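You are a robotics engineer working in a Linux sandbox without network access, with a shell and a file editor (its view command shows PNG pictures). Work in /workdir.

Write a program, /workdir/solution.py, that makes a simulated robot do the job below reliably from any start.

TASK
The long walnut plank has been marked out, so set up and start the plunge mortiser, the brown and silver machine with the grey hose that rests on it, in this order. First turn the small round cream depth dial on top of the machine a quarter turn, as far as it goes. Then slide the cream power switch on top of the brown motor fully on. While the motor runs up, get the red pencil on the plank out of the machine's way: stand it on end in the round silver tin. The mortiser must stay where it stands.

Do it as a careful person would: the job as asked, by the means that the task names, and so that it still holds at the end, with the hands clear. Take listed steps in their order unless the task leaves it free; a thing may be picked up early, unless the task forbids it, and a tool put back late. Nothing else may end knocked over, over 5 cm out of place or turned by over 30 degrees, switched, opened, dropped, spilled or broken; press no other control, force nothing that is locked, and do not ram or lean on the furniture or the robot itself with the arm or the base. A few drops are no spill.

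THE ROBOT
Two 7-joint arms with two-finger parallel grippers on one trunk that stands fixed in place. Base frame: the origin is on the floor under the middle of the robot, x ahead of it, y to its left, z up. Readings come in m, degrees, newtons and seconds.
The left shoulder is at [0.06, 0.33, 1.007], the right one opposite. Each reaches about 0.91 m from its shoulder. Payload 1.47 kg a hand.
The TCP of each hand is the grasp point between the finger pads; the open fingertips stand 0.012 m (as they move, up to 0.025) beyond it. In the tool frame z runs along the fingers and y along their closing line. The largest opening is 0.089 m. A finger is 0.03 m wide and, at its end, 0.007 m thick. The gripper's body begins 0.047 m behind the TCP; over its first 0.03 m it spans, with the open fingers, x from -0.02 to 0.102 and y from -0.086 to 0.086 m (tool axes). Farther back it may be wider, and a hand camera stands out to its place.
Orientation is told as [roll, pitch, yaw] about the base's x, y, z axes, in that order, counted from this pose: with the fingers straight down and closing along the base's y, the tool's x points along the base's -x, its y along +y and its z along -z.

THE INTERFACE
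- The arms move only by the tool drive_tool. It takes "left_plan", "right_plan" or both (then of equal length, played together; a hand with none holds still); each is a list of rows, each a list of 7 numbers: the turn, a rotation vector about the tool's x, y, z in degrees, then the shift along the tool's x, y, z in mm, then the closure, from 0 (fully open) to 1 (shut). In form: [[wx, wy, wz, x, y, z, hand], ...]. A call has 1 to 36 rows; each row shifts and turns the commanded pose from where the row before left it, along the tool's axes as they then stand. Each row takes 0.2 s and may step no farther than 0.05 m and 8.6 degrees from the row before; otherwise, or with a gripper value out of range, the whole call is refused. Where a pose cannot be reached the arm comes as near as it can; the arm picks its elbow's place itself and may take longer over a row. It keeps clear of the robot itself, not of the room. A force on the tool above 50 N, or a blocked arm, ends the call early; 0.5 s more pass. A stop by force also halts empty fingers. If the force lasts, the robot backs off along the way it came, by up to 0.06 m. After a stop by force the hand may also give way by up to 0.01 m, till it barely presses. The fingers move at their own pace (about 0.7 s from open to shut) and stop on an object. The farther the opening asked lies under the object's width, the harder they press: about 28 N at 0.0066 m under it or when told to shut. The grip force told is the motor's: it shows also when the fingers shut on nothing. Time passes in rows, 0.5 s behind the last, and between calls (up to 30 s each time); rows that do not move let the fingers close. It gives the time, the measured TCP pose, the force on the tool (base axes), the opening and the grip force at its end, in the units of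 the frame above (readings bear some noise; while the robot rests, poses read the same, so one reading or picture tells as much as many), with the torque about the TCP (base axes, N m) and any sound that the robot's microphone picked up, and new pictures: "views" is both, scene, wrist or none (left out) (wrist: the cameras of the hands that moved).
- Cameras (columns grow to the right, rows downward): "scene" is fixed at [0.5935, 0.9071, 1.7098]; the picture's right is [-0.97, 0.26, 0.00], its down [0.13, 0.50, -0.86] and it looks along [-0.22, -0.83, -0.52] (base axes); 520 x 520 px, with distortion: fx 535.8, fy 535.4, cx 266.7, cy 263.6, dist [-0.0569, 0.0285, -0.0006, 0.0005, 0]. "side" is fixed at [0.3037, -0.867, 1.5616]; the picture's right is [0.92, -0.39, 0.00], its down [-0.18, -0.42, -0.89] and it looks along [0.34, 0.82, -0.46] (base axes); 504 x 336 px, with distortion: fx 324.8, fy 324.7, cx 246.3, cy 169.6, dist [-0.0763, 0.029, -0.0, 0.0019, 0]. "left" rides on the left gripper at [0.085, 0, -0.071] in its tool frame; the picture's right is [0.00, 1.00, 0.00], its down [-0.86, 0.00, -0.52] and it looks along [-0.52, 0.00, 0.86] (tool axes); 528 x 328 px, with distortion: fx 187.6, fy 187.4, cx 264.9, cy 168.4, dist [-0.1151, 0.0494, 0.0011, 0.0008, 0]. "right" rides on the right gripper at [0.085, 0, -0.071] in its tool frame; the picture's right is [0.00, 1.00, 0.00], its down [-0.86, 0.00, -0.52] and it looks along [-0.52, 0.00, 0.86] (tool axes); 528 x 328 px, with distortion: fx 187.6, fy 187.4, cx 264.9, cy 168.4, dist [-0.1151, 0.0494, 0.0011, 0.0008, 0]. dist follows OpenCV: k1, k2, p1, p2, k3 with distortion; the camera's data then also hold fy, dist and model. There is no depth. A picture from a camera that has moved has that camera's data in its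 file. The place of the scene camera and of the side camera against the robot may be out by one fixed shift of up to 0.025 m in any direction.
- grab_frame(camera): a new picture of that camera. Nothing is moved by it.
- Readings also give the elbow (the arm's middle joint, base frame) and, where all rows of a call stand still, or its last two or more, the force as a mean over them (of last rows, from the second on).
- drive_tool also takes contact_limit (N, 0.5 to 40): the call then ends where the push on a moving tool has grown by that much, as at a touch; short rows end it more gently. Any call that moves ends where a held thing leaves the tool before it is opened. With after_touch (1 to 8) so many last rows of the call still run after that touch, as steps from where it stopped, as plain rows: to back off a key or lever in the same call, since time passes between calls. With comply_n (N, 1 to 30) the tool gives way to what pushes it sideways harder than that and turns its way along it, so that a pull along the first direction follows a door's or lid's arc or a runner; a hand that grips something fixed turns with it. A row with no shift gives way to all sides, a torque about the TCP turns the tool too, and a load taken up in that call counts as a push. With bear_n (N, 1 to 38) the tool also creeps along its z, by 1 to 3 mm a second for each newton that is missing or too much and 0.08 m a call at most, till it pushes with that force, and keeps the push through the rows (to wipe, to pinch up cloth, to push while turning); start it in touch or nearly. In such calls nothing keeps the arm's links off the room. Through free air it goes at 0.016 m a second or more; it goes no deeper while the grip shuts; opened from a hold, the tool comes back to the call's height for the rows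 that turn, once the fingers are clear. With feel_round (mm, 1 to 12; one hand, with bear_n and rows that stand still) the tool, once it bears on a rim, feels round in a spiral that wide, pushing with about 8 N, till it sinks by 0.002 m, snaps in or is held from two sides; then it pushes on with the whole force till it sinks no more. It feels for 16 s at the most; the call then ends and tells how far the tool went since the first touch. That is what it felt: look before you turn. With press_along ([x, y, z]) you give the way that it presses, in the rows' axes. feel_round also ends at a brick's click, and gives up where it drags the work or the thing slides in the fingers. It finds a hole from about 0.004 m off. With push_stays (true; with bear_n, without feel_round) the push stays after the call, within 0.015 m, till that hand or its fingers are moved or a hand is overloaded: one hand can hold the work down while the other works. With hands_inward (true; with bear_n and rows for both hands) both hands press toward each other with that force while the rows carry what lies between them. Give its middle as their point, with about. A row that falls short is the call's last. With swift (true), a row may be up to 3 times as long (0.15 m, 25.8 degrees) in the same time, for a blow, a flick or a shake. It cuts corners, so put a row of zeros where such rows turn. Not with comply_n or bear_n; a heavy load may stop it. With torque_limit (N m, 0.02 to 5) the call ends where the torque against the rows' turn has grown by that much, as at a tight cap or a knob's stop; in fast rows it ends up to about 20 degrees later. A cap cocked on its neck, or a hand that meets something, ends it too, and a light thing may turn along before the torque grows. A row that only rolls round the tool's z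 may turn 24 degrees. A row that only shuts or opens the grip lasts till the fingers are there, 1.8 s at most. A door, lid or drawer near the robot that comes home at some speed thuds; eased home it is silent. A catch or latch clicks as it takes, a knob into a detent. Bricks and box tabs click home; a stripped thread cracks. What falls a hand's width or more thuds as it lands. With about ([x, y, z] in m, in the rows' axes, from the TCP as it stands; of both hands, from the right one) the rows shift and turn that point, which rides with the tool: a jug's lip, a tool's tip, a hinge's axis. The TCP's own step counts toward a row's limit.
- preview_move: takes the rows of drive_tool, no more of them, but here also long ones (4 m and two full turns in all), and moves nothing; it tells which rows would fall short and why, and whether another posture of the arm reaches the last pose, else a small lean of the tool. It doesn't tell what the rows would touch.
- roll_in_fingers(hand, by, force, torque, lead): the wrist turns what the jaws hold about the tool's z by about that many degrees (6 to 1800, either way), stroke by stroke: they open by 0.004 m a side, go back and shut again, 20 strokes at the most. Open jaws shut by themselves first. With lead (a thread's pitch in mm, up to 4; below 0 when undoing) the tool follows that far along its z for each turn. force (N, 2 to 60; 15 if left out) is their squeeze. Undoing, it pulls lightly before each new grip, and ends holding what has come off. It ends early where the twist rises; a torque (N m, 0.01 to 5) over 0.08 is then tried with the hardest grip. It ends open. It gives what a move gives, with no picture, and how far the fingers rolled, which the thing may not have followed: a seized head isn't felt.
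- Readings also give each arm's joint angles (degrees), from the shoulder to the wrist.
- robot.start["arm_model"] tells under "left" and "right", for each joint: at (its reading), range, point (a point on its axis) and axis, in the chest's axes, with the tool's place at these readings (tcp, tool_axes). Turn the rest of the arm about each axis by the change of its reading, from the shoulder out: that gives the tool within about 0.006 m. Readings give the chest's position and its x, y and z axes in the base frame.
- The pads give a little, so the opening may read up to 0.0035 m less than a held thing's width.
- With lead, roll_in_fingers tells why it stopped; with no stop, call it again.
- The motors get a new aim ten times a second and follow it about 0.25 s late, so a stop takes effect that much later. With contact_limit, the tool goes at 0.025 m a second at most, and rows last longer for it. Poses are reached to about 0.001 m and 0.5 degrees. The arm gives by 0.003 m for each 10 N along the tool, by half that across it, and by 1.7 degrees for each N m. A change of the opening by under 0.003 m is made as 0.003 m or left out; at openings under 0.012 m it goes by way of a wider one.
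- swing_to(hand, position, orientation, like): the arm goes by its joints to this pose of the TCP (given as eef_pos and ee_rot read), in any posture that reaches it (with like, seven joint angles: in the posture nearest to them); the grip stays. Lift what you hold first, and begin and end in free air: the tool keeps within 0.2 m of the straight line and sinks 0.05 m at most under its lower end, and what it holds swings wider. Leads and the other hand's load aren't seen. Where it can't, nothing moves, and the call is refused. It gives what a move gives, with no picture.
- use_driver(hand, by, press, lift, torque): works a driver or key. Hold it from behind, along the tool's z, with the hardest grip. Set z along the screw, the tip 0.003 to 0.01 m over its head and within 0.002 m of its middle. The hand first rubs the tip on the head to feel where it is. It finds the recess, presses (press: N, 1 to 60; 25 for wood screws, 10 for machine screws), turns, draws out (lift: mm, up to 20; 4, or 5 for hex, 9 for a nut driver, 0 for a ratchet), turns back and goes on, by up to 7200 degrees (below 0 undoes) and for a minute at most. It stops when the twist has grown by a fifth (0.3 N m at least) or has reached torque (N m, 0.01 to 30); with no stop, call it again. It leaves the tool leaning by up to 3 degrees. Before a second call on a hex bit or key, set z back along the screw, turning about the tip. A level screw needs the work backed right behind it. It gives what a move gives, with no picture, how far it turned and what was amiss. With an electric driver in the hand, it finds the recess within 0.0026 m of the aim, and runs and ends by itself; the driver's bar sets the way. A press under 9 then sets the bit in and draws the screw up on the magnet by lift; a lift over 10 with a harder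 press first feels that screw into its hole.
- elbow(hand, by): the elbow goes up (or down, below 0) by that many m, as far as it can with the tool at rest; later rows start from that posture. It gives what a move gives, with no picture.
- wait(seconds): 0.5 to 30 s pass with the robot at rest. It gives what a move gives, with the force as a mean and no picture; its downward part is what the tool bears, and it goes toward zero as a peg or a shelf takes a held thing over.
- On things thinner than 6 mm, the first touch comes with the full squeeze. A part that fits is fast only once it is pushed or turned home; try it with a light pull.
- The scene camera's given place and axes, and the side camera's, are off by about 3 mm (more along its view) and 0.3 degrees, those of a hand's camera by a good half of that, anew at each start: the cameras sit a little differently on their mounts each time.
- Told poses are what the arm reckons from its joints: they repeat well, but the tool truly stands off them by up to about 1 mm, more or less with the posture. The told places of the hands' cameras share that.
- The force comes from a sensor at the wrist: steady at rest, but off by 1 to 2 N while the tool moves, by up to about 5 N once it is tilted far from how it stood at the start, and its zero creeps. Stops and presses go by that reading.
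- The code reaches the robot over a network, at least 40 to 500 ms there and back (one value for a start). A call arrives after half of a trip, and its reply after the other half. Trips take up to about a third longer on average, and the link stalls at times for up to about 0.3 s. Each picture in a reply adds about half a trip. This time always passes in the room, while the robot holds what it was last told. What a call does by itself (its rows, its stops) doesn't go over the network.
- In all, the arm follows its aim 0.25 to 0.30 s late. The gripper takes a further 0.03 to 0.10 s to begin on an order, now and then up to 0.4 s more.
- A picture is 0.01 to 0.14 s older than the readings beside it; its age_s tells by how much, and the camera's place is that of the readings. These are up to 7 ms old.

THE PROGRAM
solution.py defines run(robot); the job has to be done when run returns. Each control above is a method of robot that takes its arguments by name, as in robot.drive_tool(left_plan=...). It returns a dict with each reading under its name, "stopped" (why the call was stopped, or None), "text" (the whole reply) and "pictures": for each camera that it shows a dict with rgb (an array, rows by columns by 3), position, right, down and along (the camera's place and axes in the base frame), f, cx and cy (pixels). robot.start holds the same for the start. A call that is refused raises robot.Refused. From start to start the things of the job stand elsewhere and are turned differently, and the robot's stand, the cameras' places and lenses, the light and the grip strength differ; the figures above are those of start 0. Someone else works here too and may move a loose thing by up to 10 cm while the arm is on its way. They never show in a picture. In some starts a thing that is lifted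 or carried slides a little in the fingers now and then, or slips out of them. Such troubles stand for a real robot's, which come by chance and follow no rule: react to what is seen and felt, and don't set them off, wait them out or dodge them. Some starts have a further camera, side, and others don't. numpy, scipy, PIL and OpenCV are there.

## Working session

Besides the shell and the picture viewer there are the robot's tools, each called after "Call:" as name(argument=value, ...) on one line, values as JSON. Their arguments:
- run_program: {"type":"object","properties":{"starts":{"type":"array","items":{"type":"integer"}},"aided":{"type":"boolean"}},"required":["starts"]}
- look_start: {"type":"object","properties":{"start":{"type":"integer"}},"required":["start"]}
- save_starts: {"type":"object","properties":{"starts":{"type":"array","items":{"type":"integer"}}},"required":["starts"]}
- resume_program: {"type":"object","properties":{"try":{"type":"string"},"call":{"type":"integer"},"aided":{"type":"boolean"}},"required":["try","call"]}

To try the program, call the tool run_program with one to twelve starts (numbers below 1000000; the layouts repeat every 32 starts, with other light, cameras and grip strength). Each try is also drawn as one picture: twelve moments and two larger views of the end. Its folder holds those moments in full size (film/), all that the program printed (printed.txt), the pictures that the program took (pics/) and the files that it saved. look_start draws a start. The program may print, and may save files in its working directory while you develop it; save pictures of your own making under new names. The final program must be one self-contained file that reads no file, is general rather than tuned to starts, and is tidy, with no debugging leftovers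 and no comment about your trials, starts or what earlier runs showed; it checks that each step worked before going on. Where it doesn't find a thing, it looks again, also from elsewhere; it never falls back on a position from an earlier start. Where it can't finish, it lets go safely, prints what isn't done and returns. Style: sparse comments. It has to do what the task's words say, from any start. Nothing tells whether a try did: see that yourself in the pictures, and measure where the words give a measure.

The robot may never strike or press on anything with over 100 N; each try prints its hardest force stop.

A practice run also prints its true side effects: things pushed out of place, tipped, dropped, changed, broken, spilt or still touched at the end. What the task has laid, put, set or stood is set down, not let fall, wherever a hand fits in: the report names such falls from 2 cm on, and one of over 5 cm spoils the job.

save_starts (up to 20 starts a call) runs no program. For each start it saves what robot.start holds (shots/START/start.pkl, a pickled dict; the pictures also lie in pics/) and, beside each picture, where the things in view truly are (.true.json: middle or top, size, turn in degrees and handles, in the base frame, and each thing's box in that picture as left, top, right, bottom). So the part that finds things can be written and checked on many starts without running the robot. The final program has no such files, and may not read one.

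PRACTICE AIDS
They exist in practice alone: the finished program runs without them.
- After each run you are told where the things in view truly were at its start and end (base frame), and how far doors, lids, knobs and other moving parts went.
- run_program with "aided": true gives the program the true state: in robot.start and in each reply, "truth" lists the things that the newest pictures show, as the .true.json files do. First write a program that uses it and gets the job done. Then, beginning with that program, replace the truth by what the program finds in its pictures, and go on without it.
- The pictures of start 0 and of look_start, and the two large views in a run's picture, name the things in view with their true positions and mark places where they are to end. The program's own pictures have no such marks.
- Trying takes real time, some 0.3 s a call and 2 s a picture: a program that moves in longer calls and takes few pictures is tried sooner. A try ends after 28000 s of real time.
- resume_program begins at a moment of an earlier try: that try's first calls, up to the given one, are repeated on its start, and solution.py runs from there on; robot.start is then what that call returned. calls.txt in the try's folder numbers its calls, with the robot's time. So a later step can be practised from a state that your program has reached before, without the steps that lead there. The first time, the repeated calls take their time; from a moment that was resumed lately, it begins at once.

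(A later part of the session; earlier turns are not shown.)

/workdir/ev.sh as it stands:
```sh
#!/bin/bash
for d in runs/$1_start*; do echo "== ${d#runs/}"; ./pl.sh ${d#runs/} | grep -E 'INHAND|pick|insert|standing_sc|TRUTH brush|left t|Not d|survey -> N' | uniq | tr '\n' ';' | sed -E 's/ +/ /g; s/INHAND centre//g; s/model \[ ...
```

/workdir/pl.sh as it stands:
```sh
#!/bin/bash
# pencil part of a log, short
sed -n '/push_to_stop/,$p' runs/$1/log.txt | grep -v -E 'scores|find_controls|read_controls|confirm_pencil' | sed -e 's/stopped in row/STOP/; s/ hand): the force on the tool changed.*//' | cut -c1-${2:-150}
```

```bash
cd /workdir && sed -i "s/'INHAND|pick|insert|/'INHAND|pick|plan_tr|find_tin -> N|lower_into|/" ev.sh; ./ev.sh 017; ./pl.sh 017_start36 | sed -n '/plan_tr/,$p'
```

```text
== 017_start36
plan_transfer (npfloat64(119), 'right', [0052, 290, 1800], 'side', -8, 'swivel', -24, npTrue_);  [-43 5 30] model [-43 1 29];136 pick -> True;  [-42 2 28] ;  [-42 3 28] ;  [-42 3 29] ;  [-42 2 28] ;  [-46 -12 42] ;157 lower_into_tin -> True;167 standing_score -> 03386;
== 017_start44
plan_transfer (npfloat64(62), 'right', [004, 00, 1800], 'side', 0, 'swivel', 0, npTrue_);  [-40 1 -3] model [-40 -0 -4];130 pick -> True;  [-41 -0 -4] ;136 find_tin -> None;  [-41 -0 -4] ;137 find_tin -> None;  [-40 -0 -4] ;139 find_tin -> None;  [-41 -0 -3] ; TRUTH brush pot [[073, -014, 0953], -280];  [-41 0 -4] ;  [-48 -2 4] ;154 lower_into_tin -> True;164 standing_score -> 03561;
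== 017_start49
plan_transfer (npfloat64(55), 'right', [0052, 220, 1800], 'side', 0, 'swivel', -12, npTrue_);  [-46 1 22] model [-48 0 20];190 pick -> True;  [-45 0 23] ;  [-46 1 23] ;  [-45 0 24] ;  [-46 -0 23] ;  [-45 0 23] ;  [-63 -2 7] ;222 lower_into_tin -> True;233 standing_score -> 01774;
== 017_start54
plan_transfer (npfloat64(23), 'right', [0052, 220, 1800], 'side', 0, 'swivel', 0, npTrue_);132 pick -> False;plan_transfer (npfloat64(53), 'right', [0052, 80, 1800], 'side', 0, 'swivel', 0, npTrue_);  [-51 0 5] model [-52 0 5];166 pick -> True;  [-51 0 5] ;174 find_tin -> None;  [-51 -0 6] ;  [-51 -0 5] ;176 find_tin -> None;  [-51 -0 5] ;178 find_tin -> None;  [-52 -1 5] ;  [-51 -0 5] ;  [-59 3 16] ;195 lower_into_tin -> True;206 standing_score -> 02782;
== 017_start61
122 find_tin -> None;plan_transfer (npfloat64(42), 'right', [0052, 290, 1800], 'side', 0, 'swivel', -12, npTrue_);  [-45 -1 30] model [-44 0 28];149 pick -> True;  [-44 -10 107] ;166 standing_score -> 0002828;170 standing_score -> 0002832;174 standing_score -> 0002832;178 find_tin -> None;186 find_tin -> None;plan_transfer (npfloat64(19), 'right', [0052, 220, 1800], 'side', 0, 'swivel', 0, npTrue_);201 pick -> False;211 find_tin -> None;plan_transfer (npfloat64(20), 'right', [0052, 150, 1800], 'side', 0, 'swivel', 0, npTrue_);  [-50 -0 14] ;238 pick -> True;  [-122 -12 120] ;257 standing_score -> 0002671;261 standing_score -> 0002671;265 standing_score -> 0003316;272 find_tin -> None;278 find_tin -> None;plan_transfer (npfloat64(27), 'right', [0052, 80, 1800], 'side', 0, 'swivel', 0, npTrue_);  [-54 -0 2] ;306 pick -> True;  [-54 -0 3] ;313 find_tin -> None;  [-54 0 2] ;315 find_tin -> None;  [-54 0 3] ;318 find_tin -> None;  [-54 0 3] ;  [-54 -0 2] ;  [-54 -0 3] ;  [-61 2 16] ;335 lower_into_tin ->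 True;348 standing_score -> 02248;
== 017_start62
plan_transfer (npfloat64(58), 'right', [0052, 220, 1800], 'side', 4, 'swivel', 12, npTrue_);  [-47 -2 22] model [-47 -0 21];138 pick -> True;  [-47 -1 22] ;145 find_tin -> None;  [-47 -1 22] ;148 find_tin -> None;  [-47 -1 22] ;  [-48 -1 22] ;  [-47 -1 21] ;  [-47 -1 22] ;  [-50 2 35] ;166 lower_into_tin -> True;177 standing_score -> 03134;
plan_transfer (np.float64(11.9), 'right', [0.052, 29.0, 180.0], 'side', -8, 'swivel', -24, np.True_)
  #54 117 drive r 2 p[0.7, -0.0199, 1.1653] q[20, 34, 19, 50, -29, 73, 37] F[0.5, -1.72, -1.24] Tz0.14 w0.0323  
  #55 123 drive r 24 p[0.7793, -0.0835, 1.0264] q[5, 51, 18, 43, 10, 67, 109] F[0.02, -0.12, -0.37] Tz0.0 w0.0323  
   confirm score 0.36 [1.  0.5 0. ]
  #57 126 drive r 10 p[0.779, -0.083, 0.9937] q[5, 52, 18, 46, 10, 65, 108] F[-0.05, -0.52, -0.08] Tz0.02 w0.0323  
  #58 128 drive r 11 p[0.7789, -0.0832, 0.981] q[4, 51, 18, 49, 11, 63, 107] F[-0.5, -0.3, 0.8] Tz-0.03 w0.0323 STOP 9 (right
   TRUTH depth stop dial [[0.68, 0.185, 1.067], 90.0]
   confirm score 0.37 [-1.  -0.1  0. ]
  #60 129 drive r 2 p[0.7789, -0.0832, 0.9808] q[4, 51, 18, 49, 11, 63, 107] F[0.0, -0.1, 1.7] Tz-0.01 w0.0243  
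  #61 130 drive r 2 p[0.7783, -0.083, 0.9804] q[4, 51, 18, 49, 11, 63, 107] F[-1.3, 0.0, 3.0] Tz-0.02 w0.0182  
  #62 132 drive r 2 p[0.7781, -0.0829, 0.98] q[4, 51, 18, 49, 11, 63, 107] F[-1.4, 0.0, 2.3] Tz0.01 w0.0128  
   TRUTH pencil [[0.766, -0.022, 0.953], -78.0, 7]
  #63 133 drive r 1 p[0.7788, -0.0835, 0.9801] q[4, 51, 18, 49, 11, 62, 107] F[0.25, 0.08, 2.66] Tz0.03 w0.007  
   TRUTH pencil [[0.786, -0.021, 0.953], -94.0, 15]
  #64 134 drive r 2 p[0.7786, -0.0835, 0.9801] q[4, 51, 18, 49, 11, 63, 107] F[0.74, 0.0, 2.94] Tz0.02 w0.007  
  #65 136 drive r 5 p[0.7783, -0.0831, 0.9933] q[5, 52, 18, 46, 11, 65, 108] F[-0.16, -0.65, -0.32] Tz0.01 w0.0067  
   TRUTH pencil [[0.787, -0.02, 0.966], -96.0, 17]
   INHAND centre [-43.   5.  30.] model [-43.   1.  29.]
136 pick -> True
  #66 141 drive r 24 p[0.7347, -0.3333, 1.1225] q[5, 10, 0, 101, -68, 33, 84] F[1.17, -2.11, -0.96] Tz0.13 w0.0067  
   TRUTH pencil [[0.756, -0.348, 1.06], 45.0, 89]
   INHAND centre [-42.   2.  28.] model [-43.   1.  29.]
   INHAND centre [-42.   2.  28.] model [-43.   1.  29.]
141 find_tin -> [0.7862, -0.4179, 1.0408]
  #68 145 drive r 14 p[0.7636, -0.4052, 1.2138] q[-1, 13, -1, 86, -49, 33, 59] F[1.33, -2.12, -1.14] Tz0.16 w0.0067  
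   TRUTH pencil [[0.784, -0.42, 1.151], 45.0, 89]
   INHAND centre [-42.   3.  28.] model [-43.   1.  29.]
  #69 149 drive r 18 p[0.7628, -0.4048, 1.1238] q[1, 15, -5, 96, -63, 25, 76] F[1.0, -2.1, -0.6] Tz0.18 w0.0067  
   TRUTH pencil [[0.784, -0.42, 1.061], 44.0, 89]
   INHAND centre [-42.   3.  29.] model [-43.   1.  29.]
  #70 153 drive r 20 p[0.7632, -0.4046, 1.1021] q[2, 16, -6, 98, -68, 23, 81] F[1.1, -2.3, -0.1] Tz0.17 w0.0067 STOP 14 (right
   TRUTH pencil [[0.784, -0.419, 1.04], 44.0, 89]
   INHAND centre [-42.   2.  28.] model [-43.   1.  29.]
  #71 154 drive r 2 p[0.7632, -0.4046, 1.1021] q[2, 16, -6, 98, -68, 23, 81] F[1.01, -2.23, -0.84] Tz0.19 w0.024  
   TRUTH pencil [[0.8, -0.412, 1.03], 30.0, 73]
   INHAND centre [-46. -12.  42.] model [-43.   1.  29.]
  #72 157 drive r 14 p[0.7029, -0.3699, 1.1805] q[5, 1, -4, 104, -59, 32, 72] F[1.22, -1.99, -0.92] Tz0.15 w0.024  
157 lower_into_tin -> True
157 insert -> None
  #73 161 drive r 14 p[0.7141, -0.2879, 1.2456] q[2, 19, 4, 58, -4, 71, 5] F[0.49, -1.27, -1.01] Tz0.11 w0.024  
  #74 163 drive r 2 p[0.714, -0.2878, 1.2457] q[2, 19, 4, 58, -4, 71, 5] F[0.72, -1.28, -1.1] Tz0.11 w0.089  
  #76 167 drive r 17 p[0.7136, -0.5481, 1.2448] q[-23, 29, 2, 45, 11, 74, -22] F[0.52, -1.75, -0.77] Tz0.13 w0.089  
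167 standing_score -> 0.3386
167 stands -> True
  #78 172 drive r 22 p[0.4015, -0.4226, 1.31] q[-20, -20, 3, 82, 1, 103, -2] F[-0.17, -1.16, -0.61] Tz0.05 w0.089  
END t 172.3 calls 78
```

```bash
cd /workdir; ls; cat build.sh; cat ev.sh pl.sh; wc -l src/*.py hooks.py; cat src/a_head.py src/b_vision.py
```

```text
base.py
build.sh
cam.py
data.py
dump.py
e1.py
e2.py
e3.py
e4.py
e5.py
e6.py
ev.sh
hooks.py
kin.py
low.py
mont.py
pics
pl.sh
runs
shots
solution.py
src
start0
t1.py
t10.py
t11.py
t12.py
t2.py
t3.py
t4.py
t5.py
t6.py
t7.py
t8.py
t9.py
tmc.py
tp.py
tv.py
tv.txt
v
#!/bin/bash
cd /workdir
cat src/a_head.py src/b_vision.py src/c_plan.py src/d_arm.py src/e_job.py > solution.py
[ "$1" = dev ] && cat hooks.py >> solution.py
python -c "import ast;ast.parse(open('solution.py').read())"
#!/bin/bash
for d in runs/$1_start*; do echo "== ${d#runs/}"; ./pl.sh ${d#runs/} | grep -E 'INHAND|pick|plan_tr|find_tin -> N|lower_into|standing_sc|TRUTH brush|left t|Not d|survey -> N' | uniq | tr '\n' ';' | sed -E 's/ +/ /g; s/INHAND centre//g; s/model \[[^]]*\]//2g; s/\.//g; s/#[^;]*left t/LOST/g'; echo; done
#!/bin/bash
# pencil part of a log, short
sed -n '/push_to_stop/,$p' runs/$1/log.txt | grep -v -E 'scores|find_controls|read_controls|confirm_pencil' | sed -e 's/stopped in row/STOP/; s/ hand): the force on the tool changed.*//' | cut -c1-${2:-150}
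  107 src/a_head.py
  302 src/b_vision.py
  275 src/c_plan.py
  115 src/d_arm.py
  324 src/e_job.py
   73 hooks.py
 1196 total
"""Turn the mortiser's depth dial, slide its switch on, and stand the pencil in the tin."""
import itertools
from collections import Counter
from dataclasses import dataclass, replace

import cv2
import numpy as np
from scipy.spatial.transform import Rotation

UP = np.array([0.0, 0.0, 1.0])

# The hand, in tool axes (m).
TOOL_DOWN = np.diag([-1.0, 1.0, -1.0])
FULL_OPENING = 0.0888
TIP = 0.0247
PICK_OPENING = 0.032
FINGER_HALF_WIDTH = 0.015
FINGER_THICKNESS = 0.007
CAMERA_AT = np.array([0.085, 0.0, -0.071])
CAMERA_SLANT = 31.0
UPPER_ARM = 0.298
FOREARM = 0.351
FOREARM_KINK = 12.7
FLANGE_LENGTH = 0.247
WRIST_OFFSET = 0.076
ARM_STRETCH = 0.638

# The things (m). The mortiser's frame: origin on top of the dial's bar, x the way the switch slides.
SEARCH_HEIGHT = 1.075
DIAL_ABOVE_PLANK = 0.127
BAR_HEIGHT = 0.0105
SWITCH_BEHIND_DIAL = 0.046
SWITCH_TRAVEL = 0.014
RIDGE_AHEAD = 0.004
PLATE_BELOW_BAR = 0.010
SWITCH_BELOW_BAR = 0.007
PLANK_MIDDLE = 0.046
PLANK_HALF_WIDTH = 0.098
PLANK_THICKNESS = 0.049
PENCIL_LENGTH = 0.172
PENCIL_RADIUS = 0.004
FERRULE = (-0.076, -0.062)
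PAINT_END = 0.074
TIN_RADIUS = 0.029
TIN_HEIGHT = 0.090
TIN_FLOOR = 0.004


class Failed(Exception):
    pass


# ---------------------------------------------------------------- geometry

def unit(v):
    return np.asarray(v, float) / np.linalg.norm(v)


def heading(degrees):
    a = np.radians(degrees)
    return np.stack([np.cos(a), np.sin(a), np.zeros_like(a)], -1)


def bearing(v):
    v = np.asarray(v)
    return np.degrees(np.arctan2(v[..., 1], v[..., 0]))


def wrap(degrees, period=360.0):
    return (degrees + period / 2) % period - period / 2


def turn(axis, degrees):
    """Rotation matrices about one axis or many, by one angle or many."""
    vectors = axis * np.asarray(degrees, float)[..., None]
    matrices = Rotation.from_rotvec(vectors.reshape(-1, 3), degrees=True).as_matrix()
    return matrices.reshape(*vectors.shape, 3)


def rotation_between(a, b):
    """Rotation vector (degrees, in a's axes) from orientation a to b."""
    return Rotation.from_matrix(a.T @ b).as_rotvec(degrees=True)


def tool_axes(yaw, tilt=0.0, toward=None):
    """Fingers down with the camera's side at `yaw`, then tilted to point toward the bearing `toward`."""
    toward = yaw if toward is None else toward
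    return turn(heading(toward - 90), tilt) @ turn(UP, yaw + 180) @ TOOL_DOWN


def finger_drop(axes, opening):
    """How far the lowest finger corner lies under the point midway between the fingertips."""
    return abs(axes[..., 2, 0]) * FINGER_HALF_WIDTH + abs(axes[..., 2, 1]) * (opening / 2 + FINGER_THICKNESS)


@dataclass
class Frame:
    origin: np.ndarray
    yaw: float

    def to_base(self, points):
        return np.asarray(points, float) @ turn(UP, self.yaw).T + self.origin

    def to_local(self, points):
        return (np.asarray(points, float) - self.origin) @ turn(UP, self.yaw)


# ---------------------------------------------------------------- pictures

def grid(xs, ys, z=0.0):
    x, y = np.meshgrid(xs, ys)
    return np.stack([x, y, np.full_like(x, z)], -1)


class View:
    """A picture with its camera. `hidden` marks the pixels that show the camera's own hand."""

    def __init__(self, picture, shift=(0.0, 0.0, 0.0)):
        self.rgb = np.asarray(picture["rgb"], np.float32)[..., :3]
        self.position = np.asarray(picture["position"], float) + shift
        self.axes = np.array([picture["right"], picture["down"], picture["along"]], float)
        self.focal = np.array([picture["f"], picture.get("fy", picture["f"])])
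        self.centre = np.array([picture["cx"], picture["cy"]])
        self.dist = np.asarray(picture.get("dist", np.zeros(5)), float)
        self.hidden = np.zeros(self.rgb.shape[:2], np.uint8)

    def project(self, points):
        d = (np.asarray(points, float) - self.position) @ self.axes.T
        depth = np.maximum(d[..., 2], 1e-3)
        x, y = np.clip(d[..., 0] / depth, -3, 3), np.clip(d[..., 1] / depth, -3, 3)
        k1, k2, p1, p2, k3 = self.dist
        r = x * x + y * y
        gain = 1 + r * (k1 + r * (k2 + r * k3))
        bent = np.stack([x * gain + 2 * p1 * x * y + p2 * (r + 2 * x * x),
                         y * gain + p1 * (r + 2 * y * y) + 2 * p2 * x * y], -1)
        return np.where(d[..., 2:] > 1e-3, bent * self.focal + self.centre, -1e3)

    def sample(self, points):
        """Colours at a 2-D array of base points, and whether each is in sight."""
        pixels = self.project(points).astype(np.float32)
        colours = cv2.remap(self.rgb, pixels, None, cv2.INTER_LINEAR, borderMode=cv2.BORDER_REPLICATE)
        return colours, cv2.remap(self.hidden, pixels, None, cv2.INTER_NEAREST, borderValue=1) == 0

    def hide_hand(self, tcp, axes, opening):
        half = opening / 2
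        tip = 0.014 if opening > 0.08 else TIP + 0.002
        parts = [[(x, y, -0.043) for x in (-0.03, 0.024) for y in (-0.06, 0.06)]]
        for side in (-1, 1):
            for levels in (((tip, 0.010), (-0.02, 0.020)), ((-0.02, 0.020), (-0.045, 0.055))):
                parts.append([(x, side * (half + y), z) for x in (-0.018, 0.018)
                              for z, thick in levels for y in (-0.002, thick)])
        for part in parts:
            corners = self.project(tcp + np.array(part) @ axes.T)
            cv2.fillConvexPoly(self.hidden, cv2.convexHull(corners.round().astype(np.int32)), 1)

    def on_level(self, point, z):
        """Where the line of sight through `point` meets the level z."""
        ray = point - self.position
        return self.position + ray * (z - self.position[2]) / ray[2]


def lightness(colours):
    return np.log(colours.mean(-1) + 15)


def redness(colours):
    return (colours[..., 0] - colours[..., 1]) / (colours[..., 0] + colours[..., 1] + 20)


def peaks(score, spacing, floor, count):
    tops = (score >= cv2.dilate(score, np.ones((spacing, spacing), np.uint8))) & (score > floor)
    return sorted(zip(*np.nonzero(tops)), key=lambda rc: -score[rc])[:count]


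def ranked(fits):
    return sorted(fits, key=lambda fit: -fit[0])


def correlation(values, model):
    values, model = values - values.mean(-1, keepdims=True), model - model.mean()
    return values @ model / (np.linalg.norm(values, axis=-1) * np.linalg.norm(model) + 1e-6)


def mortiser_model():
    """Points on the mortiser's top with the lightness and redness to expect there."""
    motor = grid(np.arange(-0.070, 0.025, 0.003), np.arange(-0.021, 0.022, 0.003), -0.013).reshape(-1, 3)
    x, y = motor[:, 0], motor[:, 1]
    bar = (abs(x) < 0.013) & (abs(y) < 0.004)
    plate = (abs(x + SWITCH_BEHIND_DIAL) < 0.011) & (abs(y) < 0.008)
    disc = (np.hypot(x, y) < 0.015) & ~bar
    motor[bar, 2], motor[plate, 2] = -0.002, -0.008
    neck = grid(np.arange(-0.19, -0.09, 0.005), [-0.008, 0.0, 0.008], -0.04).reshape(-1, 3)
    bridge = grid(np.arange(0.088, 0.11, 0.007), np.arange(-0.04, 0.041, 0.01), 0.008).reshape(-1, 3)
    light = np.r_[np.where(bar | plate, 1.0, np.where(disc, -0.1, 0.0)), np.zeros(len(neck)), np.ones(len(bridge))]
    red = np.r_[np.where(bar | plate | disc, 0.0, 1.0), np.ones(len(neck)), np.zeros(len(bridge))]
    return np.vstack([motor, neck, bridge]), light, red


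def find_mortiser(view):
    """Rough frames that the mortiser may have in a picture, likeliest first."""
    model, light, red = mortiser_model()

    def best_fit(places, yaws):
        frames = [Frame(p, yaw) for p in places for yaw in yaws]
        colours, seen = view.sample(np.array([f.to_base(model) for f in frames]))
        score = (correlation(lightness(colours), light) + correlation(redness(colours), red)) / 2 * seen.mean(-1)
        return score.max(), frames[score.argmax()]

    points = grid(np.arange(0.2, 1.1, 0.002), np.arange(-0.9, 0.9, 0.002), SEARCH_HEIGHT)
    colours, seen = view.sample(points)
    level = lightness(colours)
    spots = (cv2.GaussianBlur(level, None, 2) - cv2.GaussianBlur(level, None, 7)) * seen
    fits = ranked(best_fit([points[rc]], np.arange(0, 360, 7.5)) for rc in peaks(spots, 9, 0.1, 120))
    nudges = grid(np.arange(-0.008, 0.009, 0.002), np.arange(-0.008, 0.009, 0.002)).reshape(-1, 3)
    fits = ranked(best_fit(f.origin + nudges, f.yaw + np.arange(-8, 9, 2)) for _, f in fits[:4])
    return [frame for score, frame in fits if score > 0.55]


@dataclass
class Controls:
    eye: np.ndarray
    dial: np.ndarray
    bar_yaw: float
    switch: np.ndarray


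def find_controls(view, machine):
    """The cream bar and the cream slider in a picture from close above, or None."""
    step = 0.0005
    points = machine.to_base(grid(np.arange(-0.11, 0.07, step), np.arange(-0.06, 0.06, step)))
    colours, seen = view.sample(points)
    level = cv2.GaussianBlur(colours[..., 1], None, 1)
    rise = cv2.morphologyEx(level, cv2.MORPH_TOPHAT, np.ones((61, 61), np.uint8))
    for share in (0.45, 0.33, 0.22, 0.6):
        count, labels = cv2.connectedComponents((rise > share * np.percentile(rise, 99)).astype(np.uint8))
        bars, plates = [], []
        for label in range(1, count):
            blob = labels == label
            if not 500 < blob.sum() < 3200 or not seen[blob].all():
                continue
            spread, directions = np.linalg.eigh(np.cov(points[blob][:, :2].T))
            width, length = np.sqrt(12 * spread)
            middle = points[blob].mean(0)
            if 0.022 < length < 0.036 and 0.006 < width < 0.0135:
                bars.append((middle, bearing(directions[:, 1])))
            elif 0.018 < length < 0.033 and 0.014 < width < 0.024:
                plates.append(middle)
        found = [Controls(view.position, dial, yaw, plate) for (dial, yaw), plate in itertools.product(bars, plates)
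                 if 0.024 < np.linalg.norm(dial - plate) < 0.056 and abs(wrap(bearing(dial - plate) - machine.yaw)) < 15]
        if found:
            return min(found, key=lambda c: np.linalg.norm(c.dial - machine.origin))
    return None


def fit_mortiser(sightings, height):
    """From (tool axes, controls) pairs: the mortiser's frame, the camera's offset, the slider's distance."""
    rows, values = [np.eye(7)[4:] * 0.15], [np.zeros(3)]
    for axes, controls in sightings:
        for i, (seen_at, z) in enumerate(((controls.dial, height), (controls.switch, height - SWITCH_BELOW_BAR))):
            slope = (seen_at - controls.eye)[:2] / (seen_at - controls.eye)[2]
            rows.append(np.c_[np.eye(4)[2 * i:2 * i + 2], np.outer(slope, axes[2]) - axes[:2]])
            values.append(controls.eye[:2] + slope * (z - controls.eye[2]))
    dial, switch, offset = np.split(np.linalg.lstsq(np.vstack(rows), np.concatenate(values), rcond=None)[0], (2, 4))
    return Frame(np.r_[dial, height], bearing(dial - switch)), offset, np.linalg.norm(dial - switch)


def bench_grid(machine, step, height, near=None, radius=0.0):
    """Points at a height above the plank: all along it, or within `radius` of `near`."""
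    if near is None:
        xs, ys = np.arange(PLANK_MIDDLE - 0.2, PLANK_MIDDLE + 0.3, step), np.arange(-1.0, 0.6, step)
    else:
        x, y, _ = machine.to_local(near)
        xs, ys = np.arange(x - radius, x + radius, step), np.arange(y - radius, y + radius, step)
    return machine.to_base(grid(xs, ys, height - DIAL_ABOVE_PLANK))


@dataclass
class Pencil:
    middle: np.ndarray
    along: np.ndarray
    in_sight: float = 1.0


def stripe(view, starts, ends, count=48):
    """How much redder and lighter than its two flanks each segment is along its length; NaN out of sight."""
    points = starts[:, None] + np.linspace(0, 1, count)[:, None] * (ends - starts)[:, None]
    sight = points - view.position
    across = np.cross(sight, (ends - starts)[:, None])
    reach = 0.007 + 1.5 * np.linalg.norm(sight, axis=-1, keepdims=True) / view.focal[0]
    across *= reach / (np.linalg.norm(across, axis=-1, keepdims=True) + 1e-9)
    (middle, seen), (left, _), (right, _) = (view.sample(points + side * across) for side in (0, 1, -1))
    return [np.where(seen, tone(middle) - np.maximum(tone(left), tone(right)), np.nan) for tone in (redness, lightness)]


def past_edge(machine, points):
    """How far points lie outside the plank's nearer edge."""
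    return abs(machine.to_local(points)[..., 0] - PLANK_MIDDLE) - PLANK_HALF_WIDTH


def find_pencil(view, machine):
    """The pencil lying on the plank or on the bench beside it, or None."""
    step = 0.002
    points = bench_grid(machine, step, PENCIL_RADIUS)
    colours, seen = view.sample(points)
    red = cv2.GaussianBlur(redness(colours), None, 0.6)
    ridge = cv2.morphologyEx(red, cv2.MORPH_TOPHAT, cv2.getStructuringElement(cv2.MORPH_ELLIPSE, (11, 11)))
    ridge = np.clip(ridge - 0.03, 0, 0.15) * seen
    half = int(0.07 / step)
    responses = []
    for angle in range(0, 180, 4):
        kernel = np.zeros((2 * half + 1,) * 2, np.float32)
        dx, dy = (heading(angle)[:2] * half).round().astype(int)
        cv2.line(kernel, (half - dx, half - dy), (half + dx, half + dy), 1.0)
        responses.append(cv2.filter2D(ridge, -1, kernel / kernel.sum(), borderType=cv2.BORDER_CONSTANT))
    responses = np.array(responses)
    fits = []
    for r, c in peaks(responses.max(0), 21, 0.03, 8):
        score, pencil = fit_pencil(view, points[r, c], machine.yaw + 4 * responses[:, r, c].argmax())
        if past_edge(machine, pencil.middle) > 0:
            lower = view.on_level(pencil.middle, pencil.middle[2] - PLANK_THICKNESS)
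            score, pencil = fit_pencil(view, lower, bearing(pencil.along))
        fits.append((score * pencil.in_sight ** 2, pencil))
    fits = ranked(fits)
    return fits[0][1] if fits and fits[0][0] > 0.1 else None


def fit_pencil(view, middle, yaw):
    """The score and place of the pencil that fits best near a level line."""
    offsets = np.arange(-0.005, 0.0051, 0.0005)
    for _ in range(2):
        along, across = heading(yaw), heading(yaw + 90)
        a, b = (m.ravel()[:, None] for m in np.meshgrid(offsets, offsets))
        starts, ends = middle - 0.06 * along + a * across, middle + 0.06 * along + b * across
        fit = np.nan_to_num(stripe(view, starts, ends)[0]).clip(0).mean(1)
        weight = np.clip(fit - 0.75 * fit.max(), 1e-9, None)
        start, end = (np.average(p, 0, weight) for p in (starts, ends))
        middle, yaw = (start + end) / 2, bearing(end - start)
    return fit_length(view, middle, heading(yaw))


def fit_length(view, middle, along):
    """Slide the pencil's pattern along a line, either way round. The paint may glint instead of showing red."""
    stations = np.arange(-200, 201) * 0.001
    red, light = (tone[0] for tone in stripe(view, (middle - 0.2 * along)[None], (middle + 0.2 * along)[None], 401))
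    seen, pixels = np.isfinite(red), view.project(middle + stations[:, None] * along)
    weight = seen * np.linalg.norm(np.gradient(pixels, axis=0), axis=1).clip(0, 3)
    red, light, near = np.nan_to_num(red), np.nan_to_num(light), seen & (abs(stations) < PENCIL_LENGTH / 2)
    if near.sum() < 30:
        return 0.0, Pencil(middle, along)
    strength = max(np.percentile(red[near], 75), 0.05)
    red = np.clip(red / strength / 0.4 - 0.5, 0, 1)
    shows = np.maximum(red, np.clip(light / 0.15 - 0.5, 0, 1))
    fits = []
    for way in (1, -1):
        place = way * (stations - stations[100:-100, None])
        ferrule = (place > FERRULE[0]) & (place < FERRULE[1])
        painted = (place > -PENCIL_LENGTH / 2) & (place < PAINT_END) & ~ferrule
        match = (painted * (2 * shows - 1) + ferrule * (shows - 2 * red)) @ weight
        best = round(np.median(np.flatnonzero(match >= match.max() - 1e-6)))
        cover = np.average((shows + red) / 2, weights=weight * painted[best] + 1e-9)
        beyond = red[abs(place[best]) > PENCIL_LENGTH / 2 + 0.01].mean()
        pencil = Pencil(middle + stations[100 + best] * along, along, seen[painted[best]].mean())
        fits.append((match[best], strength * cover ** 2 * (1 - beyond) ** 2, pencil))
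    return ranked(fits)[0][1:]


def confirm_pencil(view, pencil, slack):
    """The pencil as this picture shows it, if that is within `slack` of where it is expected; else None."""
    score, seen = fit_pencil(view, pencil.middle, bearing(pencil.along))
    return seen if score > 0.04 and np.linalg.norm(seen.middle - pencil.middle) < slack else None


def rim_score(view, centres):
    """How well a ring brighter than a grey inside shows all round each centre."""
    spokes = heading(np.arange(0, 360, 10.0))
    rings = [view.sample(centres[:, None] + r * spokes) for r in TIN_RADIUS + np.array([-0.012, -0.005, 0, 0.003])]
    (core, _), (inside, seen_in), (rim, _), (outside, seen_out) = rings
    edge = np.maximum(lightness(rim), lightness(outside)) - lightness(inside)
    seen = seen_in & seen_out
    edge = np.sort(np.where(seen, np.tanh(edge.clip(-0.1) / 0.6), 0), 1)
    colourful = np.median(abs(redness(core)), 1)
    return (edge[:, 4:20].mean(1) + edge.mean(1)) / 2 * np.clip(1.6 - colourful / 0.1, 0, 1)


def find_tin(view, machine, near=None, radius=0.15):
    """The middle of the tin's rim, or None."""
    points = bench_grid(machine, 0.004, TIN_HEIGHT, near, radius)
    score = np.array([rim_score(view, row) for row in points], np.float32)
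    nudges = grid(np.arange(-0.004, 0.0041, 0.001), np.arange(-0.004, 0.0041, 0.001)).reshape(-1, 3)
    fits = []
    for rc in peaks(score, 7, 0.05, 6):
        fine = rim_score(view, points[rc] + nudges)
        fits.append((fine.max(), np.average(points[rc] + nudges, 0, np.clip(fine - 0.9 * fine.max(), 1e-9, None))))
    fits = ranked(fits)
    return fits[0][1] if fits and fits[0][0] > 0.58 else None


def standing_score(views, tin):
    """How clearly two of the pictures show one red line that rises from the tin's floor past its rim."""
    spots = grid(np.arange(-0.027, 0.028, 0.003), np.arange(-0.027, 0.028, 0.003)).reshape(-1, 3)
    spots = spots[np.linalg.norm(spots, axis=1) < TIN_RADIUS]
    feet, crossings = (np.array(p) for p in zip(*itertools.product(spots[::3], spots)))
    rise = crossings - feet + (TIN_HEIGHT - TIN_FLOOR) * UP
    rise /= np.linalg.norm(rise, axis=1, keepdims=True)
    starts = tin + crossings
    scores = [np.median(np.nan_to_num(stripe(v, starts, starts + 0.055 * rise, 12)[0]), 1) for v in views]
    return np.sort(scores, 0)[-2].max()
```

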